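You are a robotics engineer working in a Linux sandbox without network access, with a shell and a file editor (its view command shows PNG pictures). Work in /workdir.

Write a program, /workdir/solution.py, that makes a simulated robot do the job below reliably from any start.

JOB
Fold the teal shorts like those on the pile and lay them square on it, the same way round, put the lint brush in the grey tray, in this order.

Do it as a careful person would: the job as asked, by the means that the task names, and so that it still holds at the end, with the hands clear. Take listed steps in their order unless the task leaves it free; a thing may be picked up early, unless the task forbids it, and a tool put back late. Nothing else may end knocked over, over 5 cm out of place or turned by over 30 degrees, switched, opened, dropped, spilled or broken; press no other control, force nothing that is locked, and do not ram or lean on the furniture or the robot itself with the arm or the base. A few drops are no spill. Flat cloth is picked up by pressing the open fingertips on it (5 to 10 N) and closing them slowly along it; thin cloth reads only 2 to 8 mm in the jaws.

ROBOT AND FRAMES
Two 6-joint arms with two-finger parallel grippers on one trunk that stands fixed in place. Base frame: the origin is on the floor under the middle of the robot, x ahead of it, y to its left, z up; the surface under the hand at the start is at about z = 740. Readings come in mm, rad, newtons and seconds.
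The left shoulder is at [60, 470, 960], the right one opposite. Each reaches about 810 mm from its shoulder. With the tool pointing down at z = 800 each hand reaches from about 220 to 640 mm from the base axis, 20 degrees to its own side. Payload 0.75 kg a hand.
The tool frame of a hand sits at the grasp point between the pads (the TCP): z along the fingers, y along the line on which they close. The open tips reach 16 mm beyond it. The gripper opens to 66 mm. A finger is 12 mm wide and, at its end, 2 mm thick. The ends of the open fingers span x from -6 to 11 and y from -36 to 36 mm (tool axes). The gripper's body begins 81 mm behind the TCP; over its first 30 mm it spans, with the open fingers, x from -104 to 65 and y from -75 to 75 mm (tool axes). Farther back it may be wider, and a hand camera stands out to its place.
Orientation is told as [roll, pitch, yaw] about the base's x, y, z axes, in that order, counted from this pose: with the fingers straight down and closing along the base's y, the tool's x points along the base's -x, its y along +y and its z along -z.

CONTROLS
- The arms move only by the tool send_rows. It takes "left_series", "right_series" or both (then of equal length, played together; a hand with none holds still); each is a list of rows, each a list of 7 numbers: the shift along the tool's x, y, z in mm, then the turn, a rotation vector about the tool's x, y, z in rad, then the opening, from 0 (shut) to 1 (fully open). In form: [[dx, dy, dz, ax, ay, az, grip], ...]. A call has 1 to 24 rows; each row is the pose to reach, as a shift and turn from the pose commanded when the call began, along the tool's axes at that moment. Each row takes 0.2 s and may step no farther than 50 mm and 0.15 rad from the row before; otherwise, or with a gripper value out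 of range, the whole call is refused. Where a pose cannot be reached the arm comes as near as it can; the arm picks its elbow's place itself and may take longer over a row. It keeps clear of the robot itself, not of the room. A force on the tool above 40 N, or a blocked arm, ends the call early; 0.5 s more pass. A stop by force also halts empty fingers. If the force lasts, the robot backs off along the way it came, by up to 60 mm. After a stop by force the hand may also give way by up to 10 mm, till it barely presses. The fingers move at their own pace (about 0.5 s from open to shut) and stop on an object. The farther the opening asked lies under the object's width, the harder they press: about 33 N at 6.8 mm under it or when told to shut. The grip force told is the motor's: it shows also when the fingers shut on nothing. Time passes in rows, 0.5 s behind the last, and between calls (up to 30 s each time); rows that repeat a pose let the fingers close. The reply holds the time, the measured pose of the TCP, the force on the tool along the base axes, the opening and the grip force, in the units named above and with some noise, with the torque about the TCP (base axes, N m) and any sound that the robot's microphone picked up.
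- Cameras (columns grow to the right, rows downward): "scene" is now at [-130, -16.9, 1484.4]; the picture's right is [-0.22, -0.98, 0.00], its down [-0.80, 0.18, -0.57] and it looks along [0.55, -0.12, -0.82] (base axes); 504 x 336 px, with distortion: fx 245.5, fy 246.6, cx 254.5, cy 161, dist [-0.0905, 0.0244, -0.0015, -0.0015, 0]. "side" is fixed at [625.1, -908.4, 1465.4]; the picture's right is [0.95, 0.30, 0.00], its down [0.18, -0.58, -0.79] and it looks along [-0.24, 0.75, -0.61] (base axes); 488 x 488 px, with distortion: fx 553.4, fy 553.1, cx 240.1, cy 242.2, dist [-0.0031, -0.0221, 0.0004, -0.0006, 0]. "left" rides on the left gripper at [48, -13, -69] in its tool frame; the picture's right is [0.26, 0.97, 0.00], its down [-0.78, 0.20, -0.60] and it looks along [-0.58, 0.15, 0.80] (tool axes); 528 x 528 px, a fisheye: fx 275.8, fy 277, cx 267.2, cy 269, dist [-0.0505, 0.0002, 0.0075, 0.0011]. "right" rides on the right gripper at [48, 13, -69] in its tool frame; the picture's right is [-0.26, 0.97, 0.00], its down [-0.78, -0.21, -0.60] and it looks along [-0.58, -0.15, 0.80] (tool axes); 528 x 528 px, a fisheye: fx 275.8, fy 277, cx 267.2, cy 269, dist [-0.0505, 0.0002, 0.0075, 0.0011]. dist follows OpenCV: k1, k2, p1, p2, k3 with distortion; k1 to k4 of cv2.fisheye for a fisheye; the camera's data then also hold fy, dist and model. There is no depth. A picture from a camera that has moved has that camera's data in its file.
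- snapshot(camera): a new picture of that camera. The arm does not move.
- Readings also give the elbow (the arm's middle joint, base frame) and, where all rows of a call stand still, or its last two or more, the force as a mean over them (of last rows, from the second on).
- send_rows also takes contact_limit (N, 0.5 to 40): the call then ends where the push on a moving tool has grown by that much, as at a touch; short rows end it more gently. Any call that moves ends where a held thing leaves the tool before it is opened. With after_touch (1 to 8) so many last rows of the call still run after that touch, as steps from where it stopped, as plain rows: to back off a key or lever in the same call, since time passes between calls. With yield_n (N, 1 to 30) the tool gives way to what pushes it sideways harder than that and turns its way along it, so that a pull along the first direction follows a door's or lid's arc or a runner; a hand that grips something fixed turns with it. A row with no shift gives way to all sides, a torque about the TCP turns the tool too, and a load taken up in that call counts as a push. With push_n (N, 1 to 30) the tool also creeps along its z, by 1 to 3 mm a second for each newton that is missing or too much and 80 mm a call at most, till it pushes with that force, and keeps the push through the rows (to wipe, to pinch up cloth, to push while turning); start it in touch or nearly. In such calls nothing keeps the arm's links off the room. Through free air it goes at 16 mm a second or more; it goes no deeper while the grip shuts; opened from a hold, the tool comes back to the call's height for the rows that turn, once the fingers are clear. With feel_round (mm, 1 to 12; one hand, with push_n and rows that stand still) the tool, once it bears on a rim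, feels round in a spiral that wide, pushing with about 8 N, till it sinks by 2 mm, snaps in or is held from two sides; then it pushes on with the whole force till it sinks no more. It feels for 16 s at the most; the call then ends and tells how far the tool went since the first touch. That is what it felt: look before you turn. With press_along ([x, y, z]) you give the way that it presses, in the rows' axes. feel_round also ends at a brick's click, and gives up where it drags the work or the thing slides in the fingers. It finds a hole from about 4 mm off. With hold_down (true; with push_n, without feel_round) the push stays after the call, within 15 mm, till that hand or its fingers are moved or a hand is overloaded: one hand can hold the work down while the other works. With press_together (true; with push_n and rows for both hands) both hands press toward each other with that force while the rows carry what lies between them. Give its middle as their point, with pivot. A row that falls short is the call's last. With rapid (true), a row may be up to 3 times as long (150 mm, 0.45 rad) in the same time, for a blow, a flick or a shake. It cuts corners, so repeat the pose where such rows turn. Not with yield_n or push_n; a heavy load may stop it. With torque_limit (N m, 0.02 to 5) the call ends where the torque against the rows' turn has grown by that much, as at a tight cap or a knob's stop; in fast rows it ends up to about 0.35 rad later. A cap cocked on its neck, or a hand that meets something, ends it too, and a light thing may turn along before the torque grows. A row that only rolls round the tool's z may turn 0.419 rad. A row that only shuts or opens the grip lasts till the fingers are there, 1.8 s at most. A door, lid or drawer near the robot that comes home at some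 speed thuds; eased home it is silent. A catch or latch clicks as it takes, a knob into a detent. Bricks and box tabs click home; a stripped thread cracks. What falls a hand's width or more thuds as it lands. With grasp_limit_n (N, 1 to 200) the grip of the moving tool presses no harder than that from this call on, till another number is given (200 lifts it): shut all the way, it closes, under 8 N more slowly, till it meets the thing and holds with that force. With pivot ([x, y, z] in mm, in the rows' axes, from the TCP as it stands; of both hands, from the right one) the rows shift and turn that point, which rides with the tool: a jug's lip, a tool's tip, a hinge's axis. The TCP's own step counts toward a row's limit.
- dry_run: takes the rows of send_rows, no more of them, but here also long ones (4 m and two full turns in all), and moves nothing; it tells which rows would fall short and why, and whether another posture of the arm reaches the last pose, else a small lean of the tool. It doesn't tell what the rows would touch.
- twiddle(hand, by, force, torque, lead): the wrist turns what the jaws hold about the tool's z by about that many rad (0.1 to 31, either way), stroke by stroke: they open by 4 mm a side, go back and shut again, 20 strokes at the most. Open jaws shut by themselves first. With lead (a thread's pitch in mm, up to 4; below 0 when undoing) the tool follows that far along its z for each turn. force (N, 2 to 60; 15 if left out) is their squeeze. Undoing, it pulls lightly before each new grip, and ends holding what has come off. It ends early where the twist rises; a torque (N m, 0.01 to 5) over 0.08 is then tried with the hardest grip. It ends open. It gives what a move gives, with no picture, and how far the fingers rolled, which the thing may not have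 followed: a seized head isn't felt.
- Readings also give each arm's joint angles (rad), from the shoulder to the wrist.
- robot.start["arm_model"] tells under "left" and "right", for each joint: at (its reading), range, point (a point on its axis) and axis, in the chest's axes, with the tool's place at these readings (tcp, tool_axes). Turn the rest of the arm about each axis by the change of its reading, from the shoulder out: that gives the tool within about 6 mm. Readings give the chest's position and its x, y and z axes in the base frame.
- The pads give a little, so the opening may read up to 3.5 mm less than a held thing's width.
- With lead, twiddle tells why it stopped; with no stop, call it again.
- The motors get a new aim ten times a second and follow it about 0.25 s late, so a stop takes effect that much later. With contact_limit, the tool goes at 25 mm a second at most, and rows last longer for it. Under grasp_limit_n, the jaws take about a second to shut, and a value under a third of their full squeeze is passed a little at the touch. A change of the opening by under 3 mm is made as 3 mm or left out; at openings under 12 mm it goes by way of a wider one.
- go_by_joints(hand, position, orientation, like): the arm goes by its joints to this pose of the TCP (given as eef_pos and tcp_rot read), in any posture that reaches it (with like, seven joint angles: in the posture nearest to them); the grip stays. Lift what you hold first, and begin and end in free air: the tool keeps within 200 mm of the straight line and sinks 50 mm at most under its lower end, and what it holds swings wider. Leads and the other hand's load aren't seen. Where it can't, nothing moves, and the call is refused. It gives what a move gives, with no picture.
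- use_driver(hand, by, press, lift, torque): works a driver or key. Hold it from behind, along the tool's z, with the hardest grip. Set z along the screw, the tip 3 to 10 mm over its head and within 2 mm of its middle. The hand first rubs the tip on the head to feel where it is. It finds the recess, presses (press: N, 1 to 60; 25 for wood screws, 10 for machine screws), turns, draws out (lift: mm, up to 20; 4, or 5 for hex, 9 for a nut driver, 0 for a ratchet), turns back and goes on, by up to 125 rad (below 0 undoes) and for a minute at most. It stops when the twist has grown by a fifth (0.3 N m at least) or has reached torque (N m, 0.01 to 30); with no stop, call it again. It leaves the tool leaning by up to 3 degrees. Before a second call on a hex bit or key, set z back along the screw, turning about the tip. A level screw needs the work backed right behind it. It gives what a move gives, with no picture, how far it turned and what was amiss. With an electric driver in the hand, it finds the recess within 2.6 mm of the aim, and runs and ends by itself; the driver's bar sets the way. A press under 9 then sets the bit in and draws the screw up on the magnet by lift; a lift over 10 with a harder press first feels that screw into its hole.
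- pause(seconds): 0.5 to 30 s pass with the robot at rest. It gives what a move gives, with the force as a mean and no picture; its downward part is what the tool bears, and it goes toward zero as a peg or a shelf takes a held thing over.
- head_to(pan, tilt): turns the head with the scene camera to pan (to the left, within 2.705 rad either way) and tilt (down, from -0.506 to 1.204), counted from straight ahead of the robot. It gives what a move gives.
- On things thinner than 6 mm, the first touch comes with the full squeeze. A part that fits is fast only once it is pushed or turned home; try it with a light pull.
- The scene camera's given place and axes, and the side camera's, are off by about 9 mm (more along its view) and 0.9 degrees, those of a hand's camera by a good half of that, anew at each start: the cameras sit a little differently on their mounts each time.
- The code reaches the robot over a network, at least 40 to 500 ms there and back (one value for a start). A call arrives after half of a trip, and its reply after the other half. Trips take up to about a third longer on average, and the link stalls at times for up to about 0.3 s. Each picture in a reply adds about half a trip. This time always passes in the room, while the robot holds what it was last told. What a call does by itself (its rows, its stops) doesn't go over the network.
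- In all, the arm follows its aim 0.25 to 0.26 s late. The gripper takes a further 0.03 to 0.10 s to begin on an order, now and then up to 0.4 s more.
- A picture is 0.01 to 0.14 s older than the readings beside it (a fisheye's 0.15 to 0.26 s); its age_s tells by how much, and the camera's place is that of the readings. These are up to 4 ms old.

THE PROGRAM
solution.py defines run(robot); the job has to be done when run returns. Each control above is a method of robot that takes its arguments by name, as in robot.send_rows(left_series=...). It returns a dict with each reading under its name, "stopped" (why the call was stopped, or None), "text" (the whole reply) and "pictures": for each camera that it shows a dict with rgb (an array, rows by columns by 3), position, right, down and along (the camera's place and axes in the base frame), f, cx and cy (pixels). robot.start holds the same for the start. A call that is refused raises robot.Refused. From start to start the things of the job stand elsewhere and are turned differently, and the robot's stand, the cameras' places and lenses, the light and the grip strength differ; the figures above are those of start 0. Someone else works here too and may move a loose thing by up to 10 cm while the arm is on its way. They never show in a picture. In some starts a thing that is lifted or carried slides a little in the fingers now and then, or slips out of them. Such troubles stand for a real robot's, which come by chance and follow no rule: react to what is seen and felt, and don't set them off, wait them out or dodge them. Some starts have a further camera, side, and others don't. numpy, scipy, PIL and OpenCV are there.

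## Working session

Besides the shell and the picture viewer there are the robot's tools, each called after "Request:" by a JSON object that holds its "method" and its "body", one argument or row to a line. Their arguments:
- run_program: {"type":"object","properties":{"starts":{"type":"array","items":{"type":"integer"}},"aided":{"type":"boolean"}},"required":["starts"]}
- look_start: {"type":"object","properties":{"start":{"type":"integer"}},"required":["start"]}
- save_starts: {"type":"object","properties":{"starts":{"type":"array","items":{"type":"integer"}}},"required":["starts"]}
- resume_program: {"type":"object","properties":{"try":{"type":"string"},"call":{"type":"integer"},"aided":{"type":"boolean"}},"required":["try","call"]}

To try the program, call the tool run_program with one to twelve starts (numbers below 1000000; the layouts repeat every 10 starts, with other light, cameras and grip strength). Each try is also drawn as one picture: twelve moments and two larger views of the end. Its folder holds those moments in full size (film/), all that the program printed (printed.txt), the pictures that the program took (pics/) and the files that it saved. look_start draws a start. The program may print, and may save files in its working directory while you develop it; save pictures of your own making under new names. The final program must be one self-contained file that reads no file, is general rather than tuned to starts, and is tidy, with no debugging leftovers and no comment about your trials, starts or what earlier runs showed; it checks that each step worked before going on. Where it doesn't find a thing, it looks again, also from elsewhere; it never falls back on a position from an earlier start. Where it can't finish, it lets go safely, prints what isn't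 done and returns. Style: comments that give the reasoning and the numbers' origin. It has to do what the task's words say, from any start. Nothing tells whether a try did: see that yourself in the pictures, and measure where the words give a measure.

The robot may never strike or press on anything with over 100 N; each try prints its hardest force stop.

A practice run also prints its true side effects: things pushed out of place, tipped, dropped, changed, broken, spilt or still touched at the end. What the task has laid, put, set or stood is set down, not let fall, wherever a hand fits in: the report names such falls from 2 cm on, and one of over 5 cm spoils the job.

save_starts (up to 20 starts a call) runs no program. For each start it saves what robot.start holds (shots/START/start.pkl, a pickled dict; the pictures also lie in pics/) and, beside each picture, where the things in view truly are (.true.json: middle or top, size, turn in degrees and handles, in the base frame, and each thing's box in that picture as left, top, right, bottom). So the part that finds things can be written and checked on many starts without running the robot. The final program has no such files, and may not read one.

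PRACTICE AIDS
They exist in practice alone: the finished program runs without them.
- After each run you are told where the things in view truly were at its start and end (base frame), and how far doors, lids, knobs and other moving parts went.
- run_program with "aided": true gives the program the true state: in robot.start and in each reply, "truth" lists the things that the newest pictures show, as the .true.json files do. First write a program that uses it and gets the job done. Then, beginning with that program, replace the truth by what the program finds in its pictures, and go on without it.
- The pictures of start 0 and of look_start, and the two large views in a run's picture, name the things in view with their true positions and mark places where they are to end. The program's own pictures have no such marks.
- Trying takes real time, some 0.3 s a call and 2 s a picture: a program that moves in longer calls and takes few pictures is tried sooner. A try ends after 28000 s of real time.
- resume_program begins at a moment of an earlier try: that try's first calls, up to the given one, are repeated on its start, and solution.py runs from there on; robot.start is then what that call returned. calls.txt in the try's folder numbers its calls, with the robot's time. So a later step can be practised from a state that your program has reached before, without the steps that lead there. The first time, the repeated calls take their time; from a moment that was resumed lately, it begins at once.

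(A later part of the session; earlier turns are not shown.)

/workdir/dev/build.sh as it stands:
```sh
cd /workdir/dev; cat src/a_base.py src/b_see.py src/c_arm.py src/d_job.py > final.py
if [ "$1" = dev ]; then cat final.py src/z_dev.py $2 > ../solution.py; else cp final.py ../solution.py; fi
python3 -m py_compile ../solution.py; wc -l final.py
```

View /tmp/a.png

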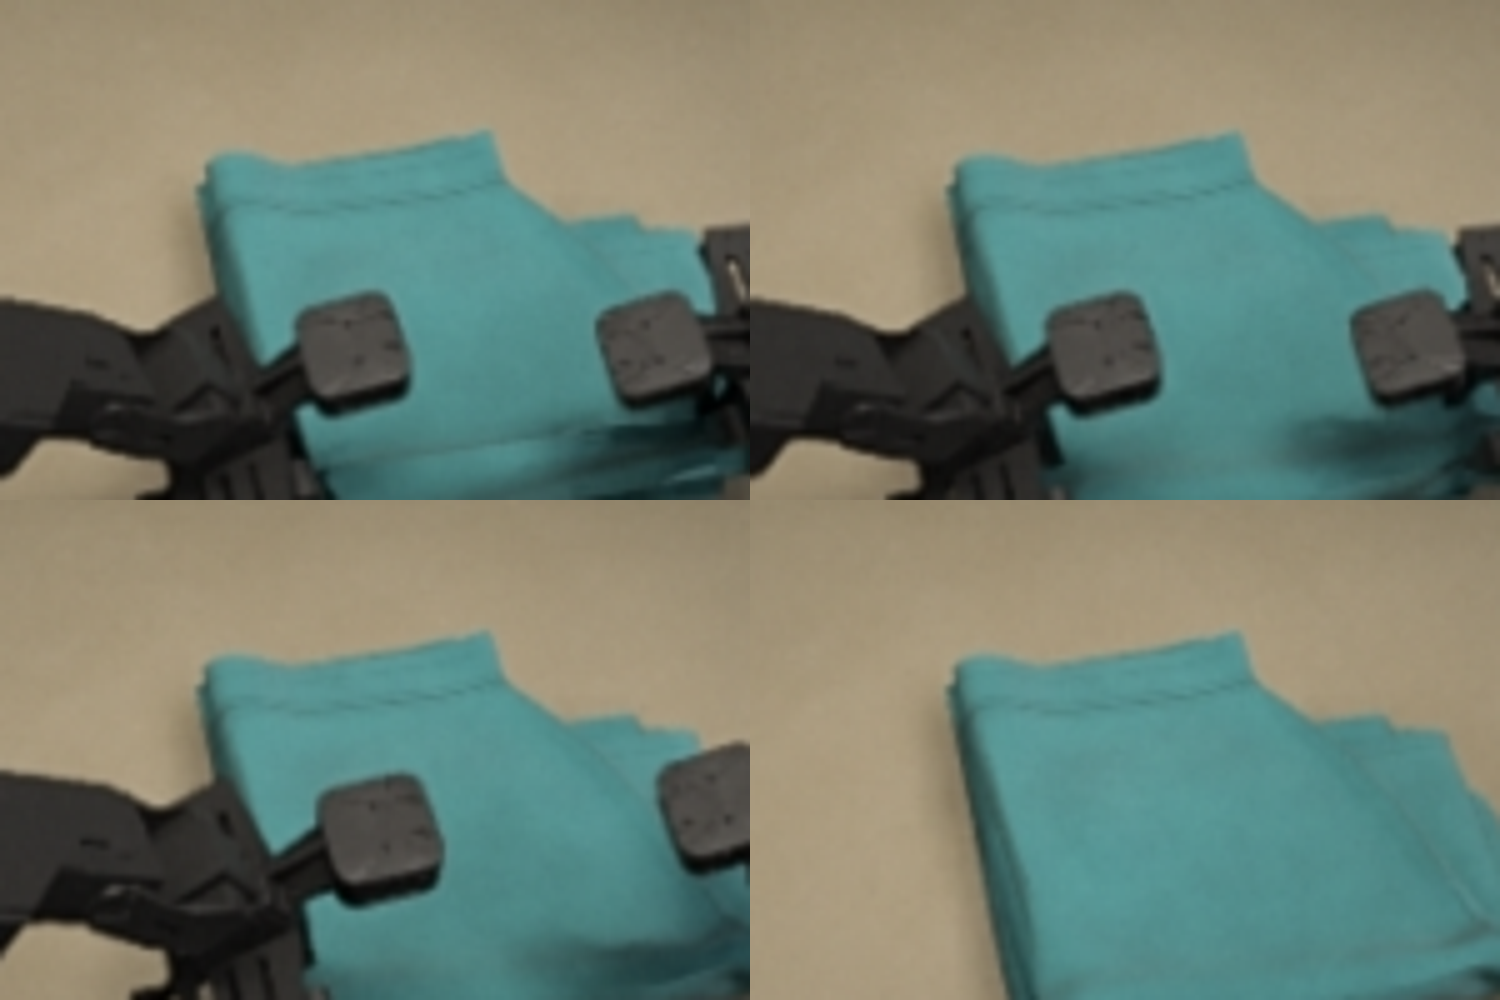

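```bash
cd /workdir/dev; sh build.sh; cmp ../solution.py clean_034.py && echo same; wc -l ../solution.py; ls /workdir; ls /workdir/dev
```

```text
1198 final.py
same
1198 ../solution.py
__pycache__
dev
pics
runs
shots
solution.py
start0
an.py
build.sh
calib1.pkl
calib1.py
calib2.pkl
calib2.py
cam.py
clean_034.py
e1.py
e10.py
e2.py
e3.py
e4.py
e5.py
e6.py
e7.py
e8.py
e9.py
end034.txt
ev.py
ev2.py
final.py
fitcam.py
geo.py
grid.py
lay.py
lib0.py
lib1.py
lib2.py
m.png
m2.png
mkres.py
mock.py
mont.py
q1.py
q10.py
q11.py
q12.py
q13.py
q14.py
q15.py
q16.py
q17.py
q2.py
q3.py
q4.py
q5.py
q6.py
q7.py
q8.py
q9.py
res.pkl
show.sh
sm.sh
src
src_c5
src_c6
src_c7
src_c8
t10.py
t11.py
t12.py
t2.py
t3.py
t4.py
t5.py
t6.py
t7.py
t8.py
t9.py
t_cal.py
t_col.py
templ.py
x.py
x_228.py
x_318.py
x_log.py
x_look.py
x_pinch.py
x_pull.py
x_rel.py
x_res.py
x_tmp.py
x_undo.py
```

```bash
cd /workdir; sed -n 1,420p dev/clean_034.py
```

```text
"""Fold the teal shorts, lay them on their pile, then put the lint brush in the grey tray.

The shorts only keep their shape when two hands carry them, and the left hand cannot reach
the pile where it stands. So the pile is slid towards the middle, takes the shorts, and is
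slid back to its place. The brush is within reach of one hand and the tray of the other, so
the brush is set down once between them.

Lengths are in mm and angles in degrees, in the base frame. A hand's place is always that of
the point between its fingertips.
"""
import copy
from collections import namedtuple
from contextlib import suppress

import cv2
import numpy as np
from scipy.ndimage import map_coordinates
from scipy.optimize import least_squares
from scipy.spatial.transform import Rotation

# ---------------------------------------------------------------- the things and the robot

TABLE = 740.0
CLOTH = TABLE + 2.5  # top of one layer

# Half of the open shorts as (distance below the waistband, distance from the middle seam):
# down the side seam, along the hem and up the inside of the leg. Measured in top views.
SIDE = np.array([(0, 197), (40, 198), (60, 210), (100, 231), (140, 249), (180, 263), (220, 274),
                 (260, 282), (285, 285), (305, 297), (480, 317)], float)
INSEAM = np.array([(480, 37), (330, 21), (305, 16), (294, 8), (288, 0)], float)
LENGTH = SIDE[-1, 0]

# The pairs on the pile are folded left half onto right half, then across with the legs under.
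# In the pile's own axes x points to the waistband and y to the middle seam.
PILE_HALF = np.array([139.0, 158.5])
PILE_TOP = TABLE + 32
STACK_TOP = PILE_TOP + 14  # with the shorts on it
PILE_OUTLINE = np.array([(136, 157), (-136, 157), (-136, -124), (63, -147), (63, -58), (95, -35), (136, -35)], float)
LOWER_PAIR = ((-6, 5.5), -3)  # the lower pair's shift and turn against the upper one
CREASE = 280.0  # below the waistband: gives the pile's depth of 278

BRUSH_HALF = np.array([92.5, 23.0])  # its x points along the handle
BRUSH_PAD = -44.5  # middle of the red pad, along x
BRUSH_NECK = 20.0  # the handle, just clear of the head
TRAY_HALF = np.array([120.0, 50.0])
TRAY_RIM = TABLE + 28
TRAY_FLOOR = TABLE + 4

HANDS = ("left", "right")
SHOULDER = {"left": np.array([60.0, 470, 960]), "right": np.array([60.0, -470, 960])}
TIP = 16.0  # the fingertips lie this far beyond the TCP
WRIST = 216.0  # and this far beyond the wrist's centre (from the arm model)
WRIST_REACH = 585.0  # the wrist gets 606 from the shoulder, but follows badly near that
OPEN = 66.0
THINNEST = 1.2  # cloth reads about 2 mm or more in the jaws, empty ones 0
UP = np.array([0.0, 0, 1])
FINGERS_DOWN = np.diag([-1.0, 1, -1])
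# Corners of the gripper's body from the fingertips, in tool axes. The arm will not bring them
# nearer to its own stand than STAND_X.
BODY = np.array([(x, y, -97.0) for x in (-104, 65) for y in (-75, 75)])
STAND_X = 172.0


class GiveUp(Exception):
    """A step has failed."""


class Stopped(GiveUp):
    """A move was cut short: by force, or because something left the fingers."""


# ---------------------------------------------------------------- geometry

def vec(*parts):
    return np.hstack(parts).astype(float)


def length(v):
    return float(np.linalg.norm(v))


def heading(v):
    return float(np.degrees(np.arctan2(v[1], v[0])))


def spin(rotation_vector):
    return Rotation.from_rotvec(np.radians(rotation_vector)).as_matrix()


def wrap(angle, period=360):
    return (angle + period / 2) % period - period / 2


def box(half):
    return np.array([(1, 1), (-1, 1), (-1, -1), (1, -1)]) * half


class Frame:
    """Where a thing lies on the table and how it is turned."""

    def __init__(self, xy, yaw):
        self.xy, self.yaw = vec(xy), float(yaw)
        c, s = np.cos(np.radians(yaw)), np.sin(np.radians(yaw))
        self.axes = np.array([[c, s], [-s, c]])

    def at(self, local):
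        return self.xy + np.asarray(local, float) @ self.axes

    def local(self, xy):
        return (np.asarray(xy, float) - self.xy) @ self.axes.T

    def towards(self, other, part):
        return Frame(self.xy + part * (other.xy - self.xy), self.yaw + part * (other.yaw - self.yaw))

    def gap(self, half, points):
        """How far the nearest of the points is outside a rectangle that lies here."""
        return float((np.abs(self.local(points)) - half).max(axis=-1).min())


def trace(corners, step=8.0, closed=True):
    """Points along an anticlockwise outline, with their outward normals."""
    corners = np.asarray(corners, float)
    ends = np.roll(corners, -1, axis=0) if closed else corners[1:]
    points, normals = [], []
    for a, b in zip(corners, ends):
        count = max(1, int(length(b - a) / step))
        points += [a + (b - a) * (i + 0.5) / count for i in range(count)]
        normals += [np.array([b[1] - a[1], a[0] - b[0]]) / length(b - a)] * count
    return np.array(points), np.array(normals)


# The shorts' own axes start in the middle of the waistband; the legs run along -x.
LEFT_HALF = np.vstack([SIDE, INSEAM]) * (-1, 1)
RIGHT_HALF = LEFT_HALF[::-1] * (1, -1)
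OPEN_OUTLINE = np.vstack([LEFT_HALF, RIGHT_HALF[1:]])
FOLDED_OUTLINE = np.vstack([RIGHT_HALF, (0, 0)])
RIGHT_EDGE = np.vstack([RIGHT_HALF[3:], (0, -60)])  # inseam, hem, side seam and waistband: the half that stays
BODY_EDGE = RIGHT_EDGE[4:]  # its part above the crotch
LEFT_LEG = LEFT_HALF[len(SIDE) - 2:len(SIDE) + 2]


def half_width(below_waistband):
    return float(np.interp(below_waistband, *SIDE.T))


def tool(yaw=0.0, tilt=0.0):
    """Fingers down, closing along y at yaw 0; tilt swings their tips out along the yaw."""
    return spin((0, 0, yaw)) @ spin((0, -tilt, 0)) @ FINGERS_DOWN


def in_reach(hand, tip, axes):
    return length(tip - WRIST * axes[:, 2] - SHOULDER[hand]) < WRIST_REACH


def clears_stand(tip, axes, margin=0):
    return (tip + BODY @ axes.T)[:, 0].min() > STAND_X + margin


def leaning(hand, tip, axes, least=0):
    """These tool axes, leant away from the shoulder as far as it takes to reach."""
    pivot = np.cross(tip - SHOULDER[hand], UP)
    for angle in range(least, 71):
        leant = spin(pivot / length(pivot) * angle) @ axes
        if in_reach(hand, tip, leant):
            break
    return leant


def least_tilt(hand, *places):
    """The least tilt that reaches all these (tip, yaw); it leaves both fingertips at one height."""
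    for tilt in sorted(range(-45, 46), key=abs):
        if all(in_reach(hand, tip, tool(yaw, tilt)) for tip, yaw in places):
            return tilt
    raise GiveUp(f"a place is out of the {hand} hand's reach")


def level_tips(hand, tip, yaw):
    return tool(yaw, least_tilt(hand, (tip, yaw)))


# ---------------------------------------------------------------- seeing

MAP_ORIGIN = np.array([100.0, -790.0])  # top views cover the whole table
MAP_STEP = 3.0
MAP_SHAPE = (280, 527)
TABLE_COLOUR = np.array([160, 145, 120], np.float32)


class View:
    """A picture together with the place of the camera that took it."""

    def __init__(self, picture):
        self.lens = picture
        self.position = vec(picture["position"])
        self.axes = np.array([picture["right"], picture["down"], picture["along"]], float)
        # Colour is judged by ratios, which shadows leave alone; +4 keeps black from being noisy.
        self.rgb = cv2.GaussianBlur(picture["rgb"][..., :3].astype(np.float32), (0, 0), 0.8) + 4
        # Each camera has its own cast and exposure: scale them so that the table is always alike.
        grid = np.mgrid[250:850:15, -650:650:15].reshape(2, -1).T
        rgb = self.colours(self.project(np.column_stack([grid, np.full(len(grid), TABLE)])))
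        table = rgb[:, (np.abs(tealness(rgb) + 0.15) < 0.3) & (rgb[1] > 75)]
        if table.size > 60:
            self.rgb *= TABLE_COLOUR / np.median(table, axis=1)

    def moved(self, turn, position):
        view = copy.copy(self)
        view.axes, view.position = self.axes @ turn.T, position
        return view

    def project(self, points):
        """Pixels of the points; far outside the picture for those that the lens does not see."""
        x, y, z = np.moveaxis((points - self.position) @ self.axes.T, -1, 0)
        k = self.lens["dist"]
        if self.lens["model"] == "fisheye":
            r = np.hypot(x, y) + 1e-9
            angle = np.arctan2(r, z)
            scale = angle * np.polyval([k[3], k[2], k[1], k[0], 1], angle ** 2) / r
            u, v, seen = x * scale, y * scale, angle < 1.4
        else:
            a, b = x / np.maximum(z, 1), y / np.maximum(z, 1)
            r2 = a * a + b * b
            scale = np.polyval([k[4], k[1], k[0], 1], r2)
            u = a * scale + 2 * k[2] * a * b + k[3] * (r2 + 2 * a * a)
            v = b * scale + 2 * k[3] * a * b + k[2] * (r2 + 2 * b * b)
            seen = r2 < 3
        pixels = np.stack([self.lens["f"] * u + self.lens["cx"], self.lens["fy"] * v + self.lens["cy"]], -1)
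        return np.where(seen[..., None], pixels, -1e4)

    def colours(self, pixels):
        """Red, green and blue at these pixels; nearly black outside the picture."""
        where = [pixels[..., 1], pixels[..., 0]]
        return np.array([map_coordinates(self.rgb[..., c], where, order=1, cval=4) for c in range(3)])

    def top_view(self, height):
        grid = MAP_ORIGIN + MAP_STEP * np.moveaxis(np.indices(MAP_SHAPE), 0, -1)
        return self.colours(self.project(np.dstack([grid, np.full(MAP_SHAPE, height)])))

    def edges(self, points, normals, radius, is_inside):
        """Look across an expected outline, `radius` pixels each way, for where the table begins."""
        pixels = self.project(points)
        along = self.project(points + np.cross(normals, UP)) - pixels
        across = along[:, ::-1] * (1, -1) / (np.linalg.norm(along, axis=1, keepdims=True) + 1e-9)
        across *= np.sign(((self.project(points + normals) - pixels) * across).sum(1))[:, None]
        offsets = np.arange(-radius - 2, radius + 2.1, 0.25)
        rgb = self.colours(pixels[:, None] + offsets[None, :, None] * across[:, None])
        # The step is placed by a measure that is linear in the light, so blur does not shift it.
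        # It falls by about 100 from teal to the table, and by about 30 from grey.
        excess = (rgb[1] + rgb[2]) / 2 - rgb[0]
        drop = (excess[:, :-16] - excess[:, 16:]) * is_inside(rgb)[:, :-16] * is_table(rgb)[:, 16:]
        found = drop.max(1) > (25 if is_inside is is_teal else 12)
        weights = np.maximum(drop - 0.8 * drop.max(1, keepdims=True), 0)
        weights *= np.abs(np.arange(drop.shape[1]) - drop.argmax(1)[:, None]) < 8
        offset = (weights * offsets[8:-8]).sum(1) / (weights.sum(1) + 1e-9)
        return found, (pixels + offset[:, None] * across)[found], across[found]


def tealness(rgb):
    """About 0.8 on the shorts, 0 on anything grey and -0.2 on the table."""
    return np.log(np.sqrt(rgb[1] * rgb[2]) / rgb[0])


def is_teal(rgb):
    return (tealness(rgb) > 0.3) & (rgb[1] > 45)


def is_red(rgb):
    return (np.log(rgb[0] / rgb[1]) > 0.45) & (rgb[0] > 40)  # 0.65 to 1 on the brush's pad, 0.1 on the table


def is_grey(rgb):
    return (np.abs(tealness(rgb) - 0.05) < 0.15) & (rgb[1] > 12)


def is_table(rgb):
    """Not teal, and brighter than the black robot and the tray."""
    return (tealness(rgb) < 0.15) & (rgb[0] > 80)


def best_match(evidence, outline, yaws, centre=None, ring=None):
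    """Where an outline best fits a top view that is +1 on the thing, -1 off it, 0 where unknown.

    The inside and a rim of 24 mm round it count alike, so part of a larger patch scores badly.
    The score is 1 at best. `ring` is the least and the greatest distance from `centre` to try.
    """
    radius = int(np.linalg.norm(outline, axis=1).max() / MAP_STEP) + 10
    grid = MAP_ORIGIN + MAP_STEP * np.moveaxis(np.indices(MAP_SHAPE), 0, -1)
    allowed = 1 if centre is None else np.digitize(np.linalg.norm(grid - centre, axis=-1), ring) == 1
    best = (-1, None)
    for yaw in yaws:
        inside = np.zeros((2 * radius + 1,) * 2, np.uint8)
        corners = Frame((0, 0), yaw).at(outline)[:, ::-1] / MAP_STEP + radius
        cv2.fillPoly(inside, [np.int32(np.round(corners * 16))], 1, shift=4)
        rim = cv2.dilate(inside, cv2.getStructuringElement(cv2.MORPH_ELLIPSE, (17, 17))) - inside
        pattern = np.float32(inside / inside.sum() - rim / rim.sum()) / 2
        score = cv2.filter2D(np.float32(evidence), -1, pattern, borderType=cv2.BORDER_CONSTANT) * allowed
        cell = np.unravel_index(score.argmax(), MAP_SHAPE)
        if score[cell] > best[0]:
            best = (float(score[cell]), Frame(grid[cell], yaw))
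    return best


def teal_evidence(view, height):
    rgb = view.top_view(height)
    return is_teal(rgb) * 1.0 - is_table(rgb)


def fit_edges(model, guess, spread, radii, is_inside=is_teal):
    """Adjust the numbers of a model till its outlines lie on the edges in the pictures.

    model(numbers) gives (view, points, normals) for each picture; spread says how far off the
    guess may be. Returns the numbers and, for each picture, which points lie on an edge.
    """
    guess = numbers = vec(guess)
    for radius in radii:
        edges = [view.edges(points, normals, radius, is_inside) for view, points, normals in model(numbers)]

        def misses(trial):
            return [((view.project(points[found]) - pixels) * across).sum(1)
                    for (view, points, _), (found, pixels, across) in zip(model(trial), edges)]

        def cost(trial):
            # Cauchy's loss drops wrong edges; neighbours err alike, so each counts a third.
            miss, scale = np.hstack(misses(trial)), max(1.0, radius / 4)
            robust = np.sign(miss) * scale * np.sqrt(np.log1p((miss / scale) ** 2))
            return vec(robust / 3, (trial - guess) / spread)

        numbers = least_squares(cost, numbers, x_scale=spread, diff_step=None, ftol=1e-3).x
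    on_edge = []
    for (found, _, _), miss in zip(edges, misses(numbers)):
        found[found] = np.abs(miss) < 2.5
        on_edge.append(found)
    return numbers, on_edge


def placed(frame, points, normals, height):
    """An outline laid out on the table, in three dimensions."""
    return (np.column_stack([frame.at(points), np.broadcast_to(height, len(points))]),
            np.column_stack([normals @ frame.axes, np.zeros(len(points))]))


def find_shorts(view, outline, least_score=0.6):
    score, frame = best_match(teal_evidence(view, CLOTH), outline + (LENGTH / 2, 0), range(-30, 31, 2))
    return Frame(frame.at((LENGTH / 2, 0)), frame.yaw) if score > least_score else None


def fit_part(view, guess, edge, radii):
    """The shorts' place as told by a part of their edge; the rest may be lifted or askew."""
    points, normals = trace(edge, closed=False)
    numbers, _ = fit_edges(lambda n: [(view, *placed(Frame(n[:2], n[2]), points, normals, CLOTH))],
                           vec(guess.xy, guess.yaw), vec(30, 30, 5), radii)
    return Frame(numbers[:2], numbers[2])


def fit_fold(view, shorts, guess=(10, 10)):
    """How far the fold lies left of the middle seam, at the waistband and at the crotch."""
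    part = np.linspace(0.05, 0.95, 30)

    def model(numbers):
        points = np.column_stack([-INSEAM[-1, 0] * part, np.interp(part, (0, 1), numbers)])
        return [(view, *placed(shorts, points, np.tile((0.0, 1), (len(part), 1)), CLOTH + 4))]

    numbers, (on_edge,) = fit_edges(model, guess, vec(60, 60), (14, 6, 3))
    return numbers if on_edge.sum() >= 10 else None


def find_folded_shorts(view):
    """The shorts folded once: the lower half's place, and the fold's offsets from its seam."""
    shorts = find_shorts(view, FOLDED_OUTLINE)
    if shorts is None:
        return None
    shorts = fit_part(view, shorts, RIGHT_EDGE, (6, 3, 2))
    offsets = fit_fold(view, shorts)
    return None if offsets is None else (shorts, offsets)


def fit_block(view, frame, top, foot, is_inside):
    """Fit a thing that stands on the table; top and foot are (points, normals, height).

    Sides that face the camera end at its foot, the others at its top.
    """
    facing = ((view.position[:2] - frame.at(top[0])) * (top[1] @ frame.axes)).sum(1) > 0
    points, heights = np.where(facing[:, None], foot[0], top[0]), np.where(facing, foot[1], top[2])
    numbers, (on_edge,) = fit_edges(lambda n: [(view, *placed(Frame(n[:2], n[2]), points, top[1], heights))],
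                                    vec(frame.xy, frame.yaw), vec(30, 30, 10), (6, 3, 2), is_inside)
    return Frame(numbers[:2], numbers[2]) if on_edge.mean() > 0.3 else None


def find_pile(view, centre, top=PILE_TOP, ring=(0, 200)):
    score, frame = best_match(teal_evidence(view, (TABLE + top) / 2), PILE_OUTLINE, range(-45, 55, 3), centre, ring)
    if score < 0.45:
        return None
    points, normals = trace(PILE_OUTLINE)
    # The pairs' edges are rounded, so they stand out 9 mm from top and foot.
    return fit_block(view, frame, (points, normals, top - 9), (Frame(*LOWER_PAIR).at(points), TABLE + 9), is_teal)


def sticks_out(view, frame, outline, top, margin):
    """Whether more than 5 cm2 of teal lie near an outline, but over `margin` outside it."""
    # Seen at a slant, a thick thing hides the table as far as its top's shadow from the camera.
    foot = frame.at(outline)
    shadow = view.position[:2] + (foot - view.position[:2]) * (view.position[2] - TABLE) / (view.position[2] - top)
    cells = (np.vstack([foot, shadow]) - MAP_ORIGIN)[:, ::-1] / MAP_STEP
    outside = cv2.fillConvexPoly(np.ones(MAP_SHAPE, np.uint8), cv2.convexHull(np.int32(np.round(cells))), 0)
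    distance = cv2.distanceTransform(outside, cv2.DIST_L2, 3) * MAP_STEP
    return np.sum(is_teal(view.top_view(TABLE)) & (distance > margin) & (distance < margin + 15)) * MAP_STEP ** 2 > 500


def find_tray(view, near=None):
    """The tray is a grey oblong on the yellowish table."""
    rgb = view.top_view((TABLE + TRAY_RIM) / 2)
    blueness = np.log(rgb[2] / rgb[0])
    table = is_table(rgb) & ~is_red(rgb) & (blueness < np.percentile(blueness[is_table(rgb)], 20) + 0.15)
    grey = ~table & ~is_teal(rgb) & (rgb[1] > 12) & (rgb[0] < 1.3 * rgb[1])
    score, frame = best_match(grey * 1.0 - table, box(TRAY_HALF), range(-90, 90, 3), near, (0, 140))
    if score < (0.55 if near is None else 0.35):  # the brush may hide part of it
        return None
    points, normals = trace(box(TRAY_HALF), 5)
    return fit_block(view, frame, (points, normals, TRAY_RIM), (points, TABLE), is_grey)
```

```bash
cd /workdir; sed -n 420,820p dev/clean_034.py
```

```text
def find_brush(view):
    """The red pad gives place and line; the white handle tells which way round it lies."""
    rgb = view.top_view(TABLE + 21)
    _, labels, stats, _ = cv2.connectedComponentsWithStats(np.uint8(is_red(rgb)))
    areas = stats[1:, cv2.CC_STAT_AREA] * MAP_STEP ** 2
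    if not len(areas) or not 1500 < areas.max() < 6000:
        return None
    cells = MAP_ORIGIN + MAP_STEP * np.argwhere(labels == 1 + areas.argmax())
    line = heading(np.linalg.eigh(np.cov(cells.T))[1][:, 1])
    handle = np.column_stack([np.linspace(60, 115, 12), np.zeros(12)])

    def whiteness(yaw):
        spots = np.column_stack([Frame(cells.mean(0), yaw).at(handle), np.full(12, TABLE + 12)])
        return np.mean(view.colours(view.project(spots)).min(0))

    pad = Frame(cells.mean(0), max((line, line + 180), key=whiteness))
    return Frame(pad.at((-BRUSH_PAD, 0)), wrap(pad.yaw))


def brush_lies_at(view, brush):
    """From close by only the pad's end at the handle is sure to show: it must be where expected."""
    def red(along):
        spots = brush.at([(x, y) for x in along for y in (-9, 0, 9)])
        return is_red(view.colours(view.project(np.column_stack([spots, np.full(len(spots), TABLE + 21)])))).mean()

    return red((-22, -28)) > 0.7 and red((8, 14)) < 0.3


# ---------------------------------------------------------------- the arms

# How far off each arm may be: six joint zeros, its camera's turn and shift on the mount, and a
# shift of the whole arm. The tool's 2 to 6 degrees stem mostly from the three wrist joints.
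ARM_SPREAD = vec(1.2, 1, 1.5, 3, 3, 3.5, [0.5] * 3, [4] * 3, [7] * 3)
HEAD_SPREAD = vec([0.8] * 3, [8] * 3)
HEAD_TILT = 0.9  # rad; shows the whole table
# From where the hands look at the shorts: x, y from their middle seam, z, yaw and lean.
LOOKOUTS = {"left": [(300, 280, 930, 0, 0), (420, 200, 950, -90, 10), (520, 120, 1000, -90, 30),
                     (400, 40, 900, 0, 30), (330, 330, 980, -45, 0)],
            "right": [(330, -330, 930, 60, 0), (430, -300, 950, 90, 10), (560, -330, 1000, 90, 20),
                      (330, -400, 980, 0, 0), (440, -100, 900, 20, 35)]}


class Reading:
    """One arm's reading, and what its errors make of it."""

    def __init__(self, reply, hand, model):
        self.tcp = vec(reply[hand + "_eef_pos"])
        self.axes = Rotation.from_euler("xyz", reply[hand + "_tcp_rot"]).as_matrix() @ FINGERS_DOWN
        turn, shift = np.eye(3), vec(reply["chest position"])
        self.joint_axes, self.levers = [], []
        for angle, zero, axis, point in zip(reply[hand + "_joint angles"], model["at"], model["axis"], model["point"]):
            if any(axis):  # the list holds one joint that this arm does not have
                axis, point = turn @ axis, turn @ point + shift
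                self.joint_axes.append(axis)
                self.levers.append(np.cross(axis, self.tcp - point))
                step = spin(axis * np.degrees(angle - zero))
                turn, shift = step @ turn, step @ (shift - point) + point

    def true(self, errors):
        """The turn from the read to the true tool axes, and the true TCP."""
        return spin(errors[:6] @ self.joint_axes), self.tcp + np.radians(errors[:6]) @ self.levers + errors[12:]

    def true_view(self, view, errors):
        turn, tcp = self.true(errors)
        return view.moved(turn @ spin(self.axes @ errors[6:9]),
                          tcp + turn @ (view.position - self.tcp + self.axes @ errors[9:12]))


def true_head_view(view, errors):
    return view.moved(spin(errors[:3]), view.position + errors[3:])


# Where a hand is to go and how wide it is to open (mm); what is left out stays as it is.
Goal = namedtuple("Goal", "tip axes opening", defaults=(None, None, None))


class Rig:
    """The robot, addressed in true places: its readings, put right by the errors found."""

    def __init__(self, robot):
        self.robot = robot
        self.reply = robot.start
        self.errors = {hand: np.zeros(len(ARM_SPREAD)) for hand in HANDS}
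        self.head_errors = np.zeros(len(HEAD_SPREAD))
        self.felt_height = dict.fromkeys(HANDS, 0.0)  # what touches have added to the fingertips' height
        self.opening = dict.fromkeys(HANDS, OPEN)

    def reading(self, hand):
        return Reading(self.reply, hand, self.robot.start["arm_model"][hand])

    def now(self, hand):
        reading = self.reading(hand)
        turn, tcp = reading.true(self.errors[hand])
        axes = turn @ reading.axes
        return Goal(tcp + TIP * axes[:, 2] + self.felt_height[hand] * UP, axes, self.opening[hand])

    def tip(self, hand):
        return self.now(hand).tip

    def width(self, hand):
        return self.reply[hand + "_width"]

    def squeeze(self, hand):
        return self.reply[hand + "_finger_force"]

    def picture(self, camera):
        if camera in HANDS:  # these pictures are up to 0.26 s old, so the arm must have come to rest
            self.reply = self.robot.pause(seconds=0.5)
        return View(self.robot.snapshot(camera=camera)["pictures"][camera])

    def look(self, camera="scene"):
        view = self.picture(camera)
        if camera in HANDS:
            return self.reading(camera).true_view(view, self.errors[camera])
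        return true_head_view(view, self.head_errors)

    def go(self, goals, pace=45, least_rows=1, push=None, touch=None):
        """Move the hands together through their goals, in straight lines at `pace` mm a row.

        The rows hold the way from where the hand is read to be, and the arm adds them to its
        last command. So each call also makes up for the sag and friction that the last one left.
        `push` is a downward force to keep up, `touch` one at which to stop (N).
        """
        goals = {hand: path if isinstance(path, list) else [path] for hand, path in goals.items()}
        paths = {hand: [self.now(hand)] for hand in goals}
        for stage in zip(*goals.values()):
            legs = {hand: (path[-1], Goal(*(old if new is None else new for old, new in zip(path[-1], goal))))
                    for (hand, path), goal in zip(paths.items(), stage)}
            turns = {hand: Rotation.from_matrix(a.axes.T @ b.axes).as_rotvec() for hand, (a, b) in legs.items()}
            # 0.14 rad a row is just under the limit of 0.15.
            count = int(np.ceil(max(least_rows, *(length(b.tip - a.tip) / pace for a, b in legs.values()),
                                    *(length(turn) / 0.14 for turn in turns.values()))))
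            for hand, (a, b) in legs.items():
                paths[hand] += [Goal(a.tip + part * (b.tip - a.tip), a.axes @ spin(np.degrees(part * turns[hand])),
                                     a.opening + part * (b.opening - a.opening))
                                for part in np.arange(1, count + 1) / count]
        for first in range(0, len(next(iter(paths.values()))) - 1, 24):
            self.send({hand: path[first:first + 25] for hand, path in paths.items()}, push, touch)

    def send(self, paths, push, touch):
        arguments = {"contact_limit": touch} if touch else {}
        for hand, (start, *path) in paths.items():
            # The errors turn the tool, but hardly the way that it moves: shifts use the read axes.
            read_axes = self.reading(hand).true(self.errors[hand])[0].T @ start.axes
            arguments[hand + "_series"] = [
                vec((goal.tip - start.tip - TIP * (goal.axes - start.axes)[:, 2]) @ read_axes,
                    Rotation.from_matrix(start.axes.T @ goal.axes).as_rotvec(),
                    np.clip(goal.opening / OPEN, 0, 1)).tolist() for goal in path]
            self.opening[hand] = path[-1].opening
            if push:
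                arguments.update(push_n=push, press_along=(-UP @ read_axes).tolist())
        try:
            self.reply = self.robot.send_rows(**arguments)
        except self.robot.Refused as refusal:
            raise GiveUp(f"a move was refused: {refusal}") from refusal
        if self.reply["stopped"]:
            raise Stopped(self.reply["stopped"])

    def settle(self, goals, within=2.5, **options):
        """Go, and go again while the soft joints leave a hand short of its goal."""
        for _ in range(3):
            self.go(goals, least_rows=2, **options)
            if all(length(self.tip(hand) - goal.tip) < within for hand, goal in goals.items()):
                break

    def shift(self, hands, by, **options):
        self.go({hand: Goal(self.tip(hand) + by) for hand in hands}, **options)

    def park(self, hands=HANDS):
        """Up and out to the side, clear of everything and out of the head's view of the table."""
        self.go({hand: [Goal(vec(self.tip(hand)[:2], max(self.tip(hand)[2], TABLE + 130))),
                        Goal(vec(290, SHOULDER[hand][1] * 1.25, 1010), FINGERS_DOWN, OPEN)] for hand in hands})

    def hover(self, goals, height):
        self.go({hand: goal._replace(tip=goal.tip + height * UP) for hand, goal in goals.items()})

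    def press(self, goals, force):
        """Set the open fingertips on a surface from just above it and press them on."""
        self.hover(goals, 18)
        # The arm can be as stiff as 9 N/mm and stops 0.25 s late, so the last mm are taken slowly.
        with suppress(Stopped):
            self.settle({hand: goal._replace(tip=goal.tip + 10 * UP) for hand, goal in goals.items()}, touch=20)
            self.go({hand: Goal(vec(self.tip(hand)[:2], goal.tip[2] - 2)) for hand, goal in goals.items()}, 2, touch=20)
        for _ in range(5):  # the push builds up slowly: wait till the tips sink no more
            before = {hand: self.tip(hand)[2] for hand in goals}
            self.go(dict.fromkeys(goals, Goal()), least_rows=4, push=force)
            if all(abs(self.tip(hand)[2] - before[hand]) < 1 and before[hand] < goal.tip[2] + 10
                   for hand, goal in goals.items()):
                break
        # The tips sink into cloth by 2.5 mm, give or take 3; the rest is an error in their height.
        for hand, goal in goals.items():
            miss = np.clip(goal.tip[2] - 2.5 - self.tip(hand)[2], -12, 12)
            self.felt_height[hand] += miss - np.clip(miss, -3, 3)

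    def shut(self, hands):
        """Fingers that rub on something can stall at a weak grip; shutting anew brings the full one."""
        self.go(dict.fromkeys(hands, Goal(opening=0)))
        for _ in range(3):
            weak = [hand for hand in hands if self.squeeze(hand) < 15]  # a full grip reads 20 N or more
            if not weak:
                break
            for opening in (3.3, 0):
                with suppress(Stopped):  # easing the grip can be reported as losing hold
                    self.go(dict.fromkeys(weak, Goal(opening=opening)))

    def holds_cloth(self, hand):
        return self.width(hand) >= THINNEST


def search(rig, what, find):
    """Look for a thing; if it is not seen, look again with the hands away and the head turned."""
    found = find(rig.look())
    if found is None:
        rig.park([hand for hand in HANDS if rig.opening[hand] > 0] or HANDS)
        for pan in (0.3, -0.3, 0):
            rig.reply = rig.robot.head_to(pan=pan, tilt=HEAD_TILT)
            found = found or find(rig.look())
    if found is None:
        raise GiveUp(f"cannot see {what}")
    return found


def calibrate(rig):
    """Find the errors of both arms and of the head, and with them the shorts' place.

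    The flat shorts have a known outline, so they serve as the target: all cameras must agree
    on it. The hands look from the kinds of posture in which they will work.
    """
    rig.reply = rig.robot.head_to(pan=0, tilt=HEAD_TILT)
    rig.park()
    shorts = search(rig, "the shorts", lambda view: find_shorts(view, OPEN_OUTLINE))
    head, shots = rig.picture("scene"), []
    for stands in zip(*LOOKOUTS.values()):
        goals = {}
        for hand, (x, y, z, yaw, lean) in zip(HANDS, stands):
            tip = vec(x, shorts.xy[1] + y, z)
            goals[hand] = Goal(tip, leaning(hand, tip, tool(yaw), lean))
        rig.go(goals)
        shots += [(hand, rig.picture(hand), rig.reading(hand)) for hand in HANDS]
    points, normals = trace(OPEN_OUTLINE)

    def unpack(numbers):
        place, head_errors, *arm_errors = np.split(numbers, [3, 9, 9 + len(ARM_SPREAD)])
        return Frame(place[:2], place[2]), head_errors, dict(zip(HANDS, arm_errors))

    def model(numbers):
        frame, head_errors, errors = unpack(numbers)
        views = [true_head_view(head, head_errors)]
        views += [reading.true_view(view, errors[hand]) for hand, view, reading in shots]
        outline = placed(frame, points, normals, CLOTH)
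        return [(view, *outline) for view in views]

    spread = vec(30, 30, 3, HEAD_SPREAD, ARM_SPREAD, ARM_SPREAD)
    # 6 degrees of error are 30 pixels; the search narrows as the fit improves.
    numbers, on_edge = fit_edges(model, vec(shorts.xy, shorts.yaw, 0 * spread[3:]), spread, (36, 24, 12, 6, 3))
    if np.median([found.mean() for found in on_edge]) < 0.2:
        raise GiveUp("the cameras do not agree on the shorts' outline")
    shorts, rig.head_errors, rig.errors = unpack(numbers)
    return shorts


# ---------------------------------------------------------------- folding

HEM_GRIP = 460.0  # below the waistband: where the left hand takes the side seam
SIDE_GRIP = 265.0  # and where the right hand does
HEM_HELD = half_width(HEM_GRIP) - 20  # closing, the inner finger drags its cloth to the edge
LEFT_REACH = 750.0  # from the shoulder, near table height, with the fingers leant by 50 degrees
TURNED_UP = np.array([90.0, 96.0])  # where a taut fold lies when the second hand takes hold (measured)
FOLD_BULGE = -12.0  # a fold uses up cloth, so a true one shows this far right of the middle seam


def on_cloth(shorts, below_waistband, left_of_seam, height=CLOTH):
    return vec(shorts.at((-below_waistband, left_of_seam)), height)


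def pinch(rig, goals, enough=None):
    """Pinch up flat cloth with these hands. True if they all hold some.

    A hand whose grip reads less than its width in `enough` tries once more for a thicker one.
    """
    rig.hover(goals, 60)
    left_to_do = goals
    for wanted in (enough or {}, {}, {}):
        rig.press(left_to_do, 6)
        rig.shut(left_to_do)
        left_to_do = {hand: goal for hand, goal in left_to_do.items() if rig.width(hand) < wanted.get(hand, THINNEST)}
        if not left_to_do:
            break
        # Opened while they still press, the fingers spread out what they have bunched up.
        rig.go({hand: Goal(opening=goal.opening) for hand, goal in left_to_do.items()}, least_rows=4)
    with suppress(Stopped):  # the widths tell if a hand has lost hold
        rig.shift(goals, 28 * UP, least_rows=3)
    return not left_to_do and all(rig.holds_cloth(hand) for hand in goals)


def reaching_over(tip, least=30):
    """The left hand's pose across the robot's front, as near to `tip` as it gets."""
    out = tip[:2] - SHOULDER["left"][:2]
    x, y = SHOULDER["left"][:2] + out * min(1, LEFT_REACH / length(out))
    tip = vec(x, y, max(tip[2], TABLE + 0.85 * (310 - x)))  # close to the stand the arm only passes higher up
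    return Goal(tip, leaning("left", tip, FINGERS_DOWN, least))


def refit(view, shorts):
    return fit_part(view, find_shorts(view, OPEN_OUTLINE, 0.3) or shorts, RIGHT_EDGE, (10, 5, 3, 2))


def take_hem_corner(rig, shorts, tray):
    """The left hand pinches its corner. Returns the shorts' place."""
    grip = half_width(HEM_GRIP) - 5  # with the outer finger just off the cloth, no strip turns over
    leg = shorts
    for _ in range(5):
        # That finger needs 20 mm of room from the tray. Else the shorts are first slid away from
        # it, and away from the robot too, since the next step brings them nearer.
        lacking = 20 - tray.gap(TRAY_HALF, on_cloth(leg, HEM_GRIP, grip + 21)[:2])
        if lacking > 2:
            drag(rig, "right", shorts, Frame(shorts.at((1.5 * lacking, -lacking)), shorts.yaw), (-70, -140), CLOTH, 30)
        else:
            # Tilted inwards, the gripper's body keeps off the stand.
            held = pinch(rig, {"left": Goal(on_cloth(leg, HEM_GRIP, grip), tool(leg.yaw, -12), 42)})
            before, shorts = shorts, refit(rig.look(), shorts)
            if held and length(shorts.xy - before.xy) < 55:  # pinching draws them by up to 45 mm; more is someone's doing
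                return shorts
            let_go(rig)
        view = rig.look()
        shorts = refit(view, shorts)
        leg = fit_part(view, shorts, LEFT_LEG, (10, 5, 3, 2))  # it lags when the rest is moved
    raise GiveUp("the left hand gets no hold of the hem")


def pull_within_reach(rig, shorts):
    """Pull the shorts to the left till the left hand can bring its corner to the other one."""
    for _ in range(3):
        # The corner falls outwards by itself for the last 20 mm. The shorts follow by 3/4 of a pull.
        short = length(on_cloth(shorts, HEM_GRIP, -HEM_HELD)[:2] - SHOULDER["left"][:2]) - LEFT_REACH - 20
        if short < 8:
            break
        rig.go({"left": Goal(vec(rig.tip("left")[:2], TABLE + 70))}, pace=20)
        rig.shift(["left"], vec(8, 1.3 * short + 5, 0), pace=15)
        shorts = refit(rig.look(), shorts)
    return shorts


def turn_up(rig, shorts):
    """Carry the corner over the middle seam. Returns the shorts' place and that of the lifted edge."""
    # A pull at the hem leaves the right leg askew; the fold has to fit the body.
    shorts = fit_part(rig.look(), shorts, BODY_EDGE, (8, 4, 2))
    rig.go({"left": [reaching_over(on_cloth(shorts, HEM_GRIP - 15, HEM_HELD - 40, TABLE + 55), 0),
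                     reaching_over(on_cloth(shorts, HEM_GRIP - 25, 100, TABLE + 75), 0),
                     reaching_over(on_cloth(shorts, HEM_GRIP - 10, -70, TABLE + 100))]}, pace=25)
    for step in range(3):
        view = rig.look()
        shorts = fit_part(view, shorts, BODY_EDGE, (8, 4, 2))
        offsets = fit_fold(view, shorts, TURNED_UP)
        lag = vec(0, 0) if offsets is None else offsets - TURNED_UP
        if step == 2 or lag[0] < 6:
            break
        # The side seam is slack, so it sags and the waistband lags: draw it taut. By the lengths
        # in the cloth, each mm along the seam brings the fold 1.3 mm on at the waistband.
        rig.shift(["left"], vec(vec(-min(lag[0] / 1.3, 20), 0) @ shorts.axes, 0), least_rows=2)
    # The shorts are narrower at the second grip, and the edge lags by twice what the fold does.
    return shorts, -55 + HEM_HELD - half_width(SIDE_GRIP) + np.clip(2 * lag.mean(), -20, 40)


def take_side_seam(rig, shorts, edge):
    """The right hand comes in from the side, one finger under the lifted edge and one over it."""
    deepest = on_cloth(shorts, SIDE_GRIP, edge + 30, TABLE + 36)
    for direction in range(80, 0, -2):
        axes = spin((0, 0, direction)) @ spin((0, -50, 0)) @ tool(-90)
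        axes = axes if axes[0, 0] < 0 else axes @ spin((0, 0, 180))  # the camera on the far side
        if in_reach("right", deepest, axes):
            break
    # The lower fingertip passes 9 mm over the lower layer, which it must not rake along.
    height = CLOTH + 9 + OPEN / 2 * abs(axes[2, 1])

    def beyond_edge(depth, higher=0):
        return Goal(on_cloth(shorts, SIDE_GRIP, edge + depth, height + higher), axes, OPEN)

    for depth in (30, 30, 45):
        rig.go({"right": [beyond_edge(-110, 80), beyond_edge(-80, 15)]})
        rig.settle({"right": beyond_edge(-60)}, within=4)
        for along in (-15, depth):
            rig.go({"right": beyond_edge(along)}, pace=20)
        rig.go({"right": Goal(rig.tip("right") + (0, -5, 5), opening=0)}, least_rows=4)
        rig.shut(["right"])
        if rig.holds_cloth("right"):
            return
        # The edge may have sagged onto the lower layer: back out, and lift it higher.
        rig.go({"right": [Goal(opening=OPEN), beyond_edge(-60, 5)]}, pace=20)
        rig.shift(["left"], 20 * UP, pace=15)
    raise GiveUp("the right hand gets no hold of the side seam")


def check_hold(rig):
    if not all(rig.holds_cloth(hand) for hand in HANDS):
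        raise GiveUp("the shorts slipped out of the fingers")


def fold_lengthwise(rig, shorts, tray):
    """Left half onto right half.
```

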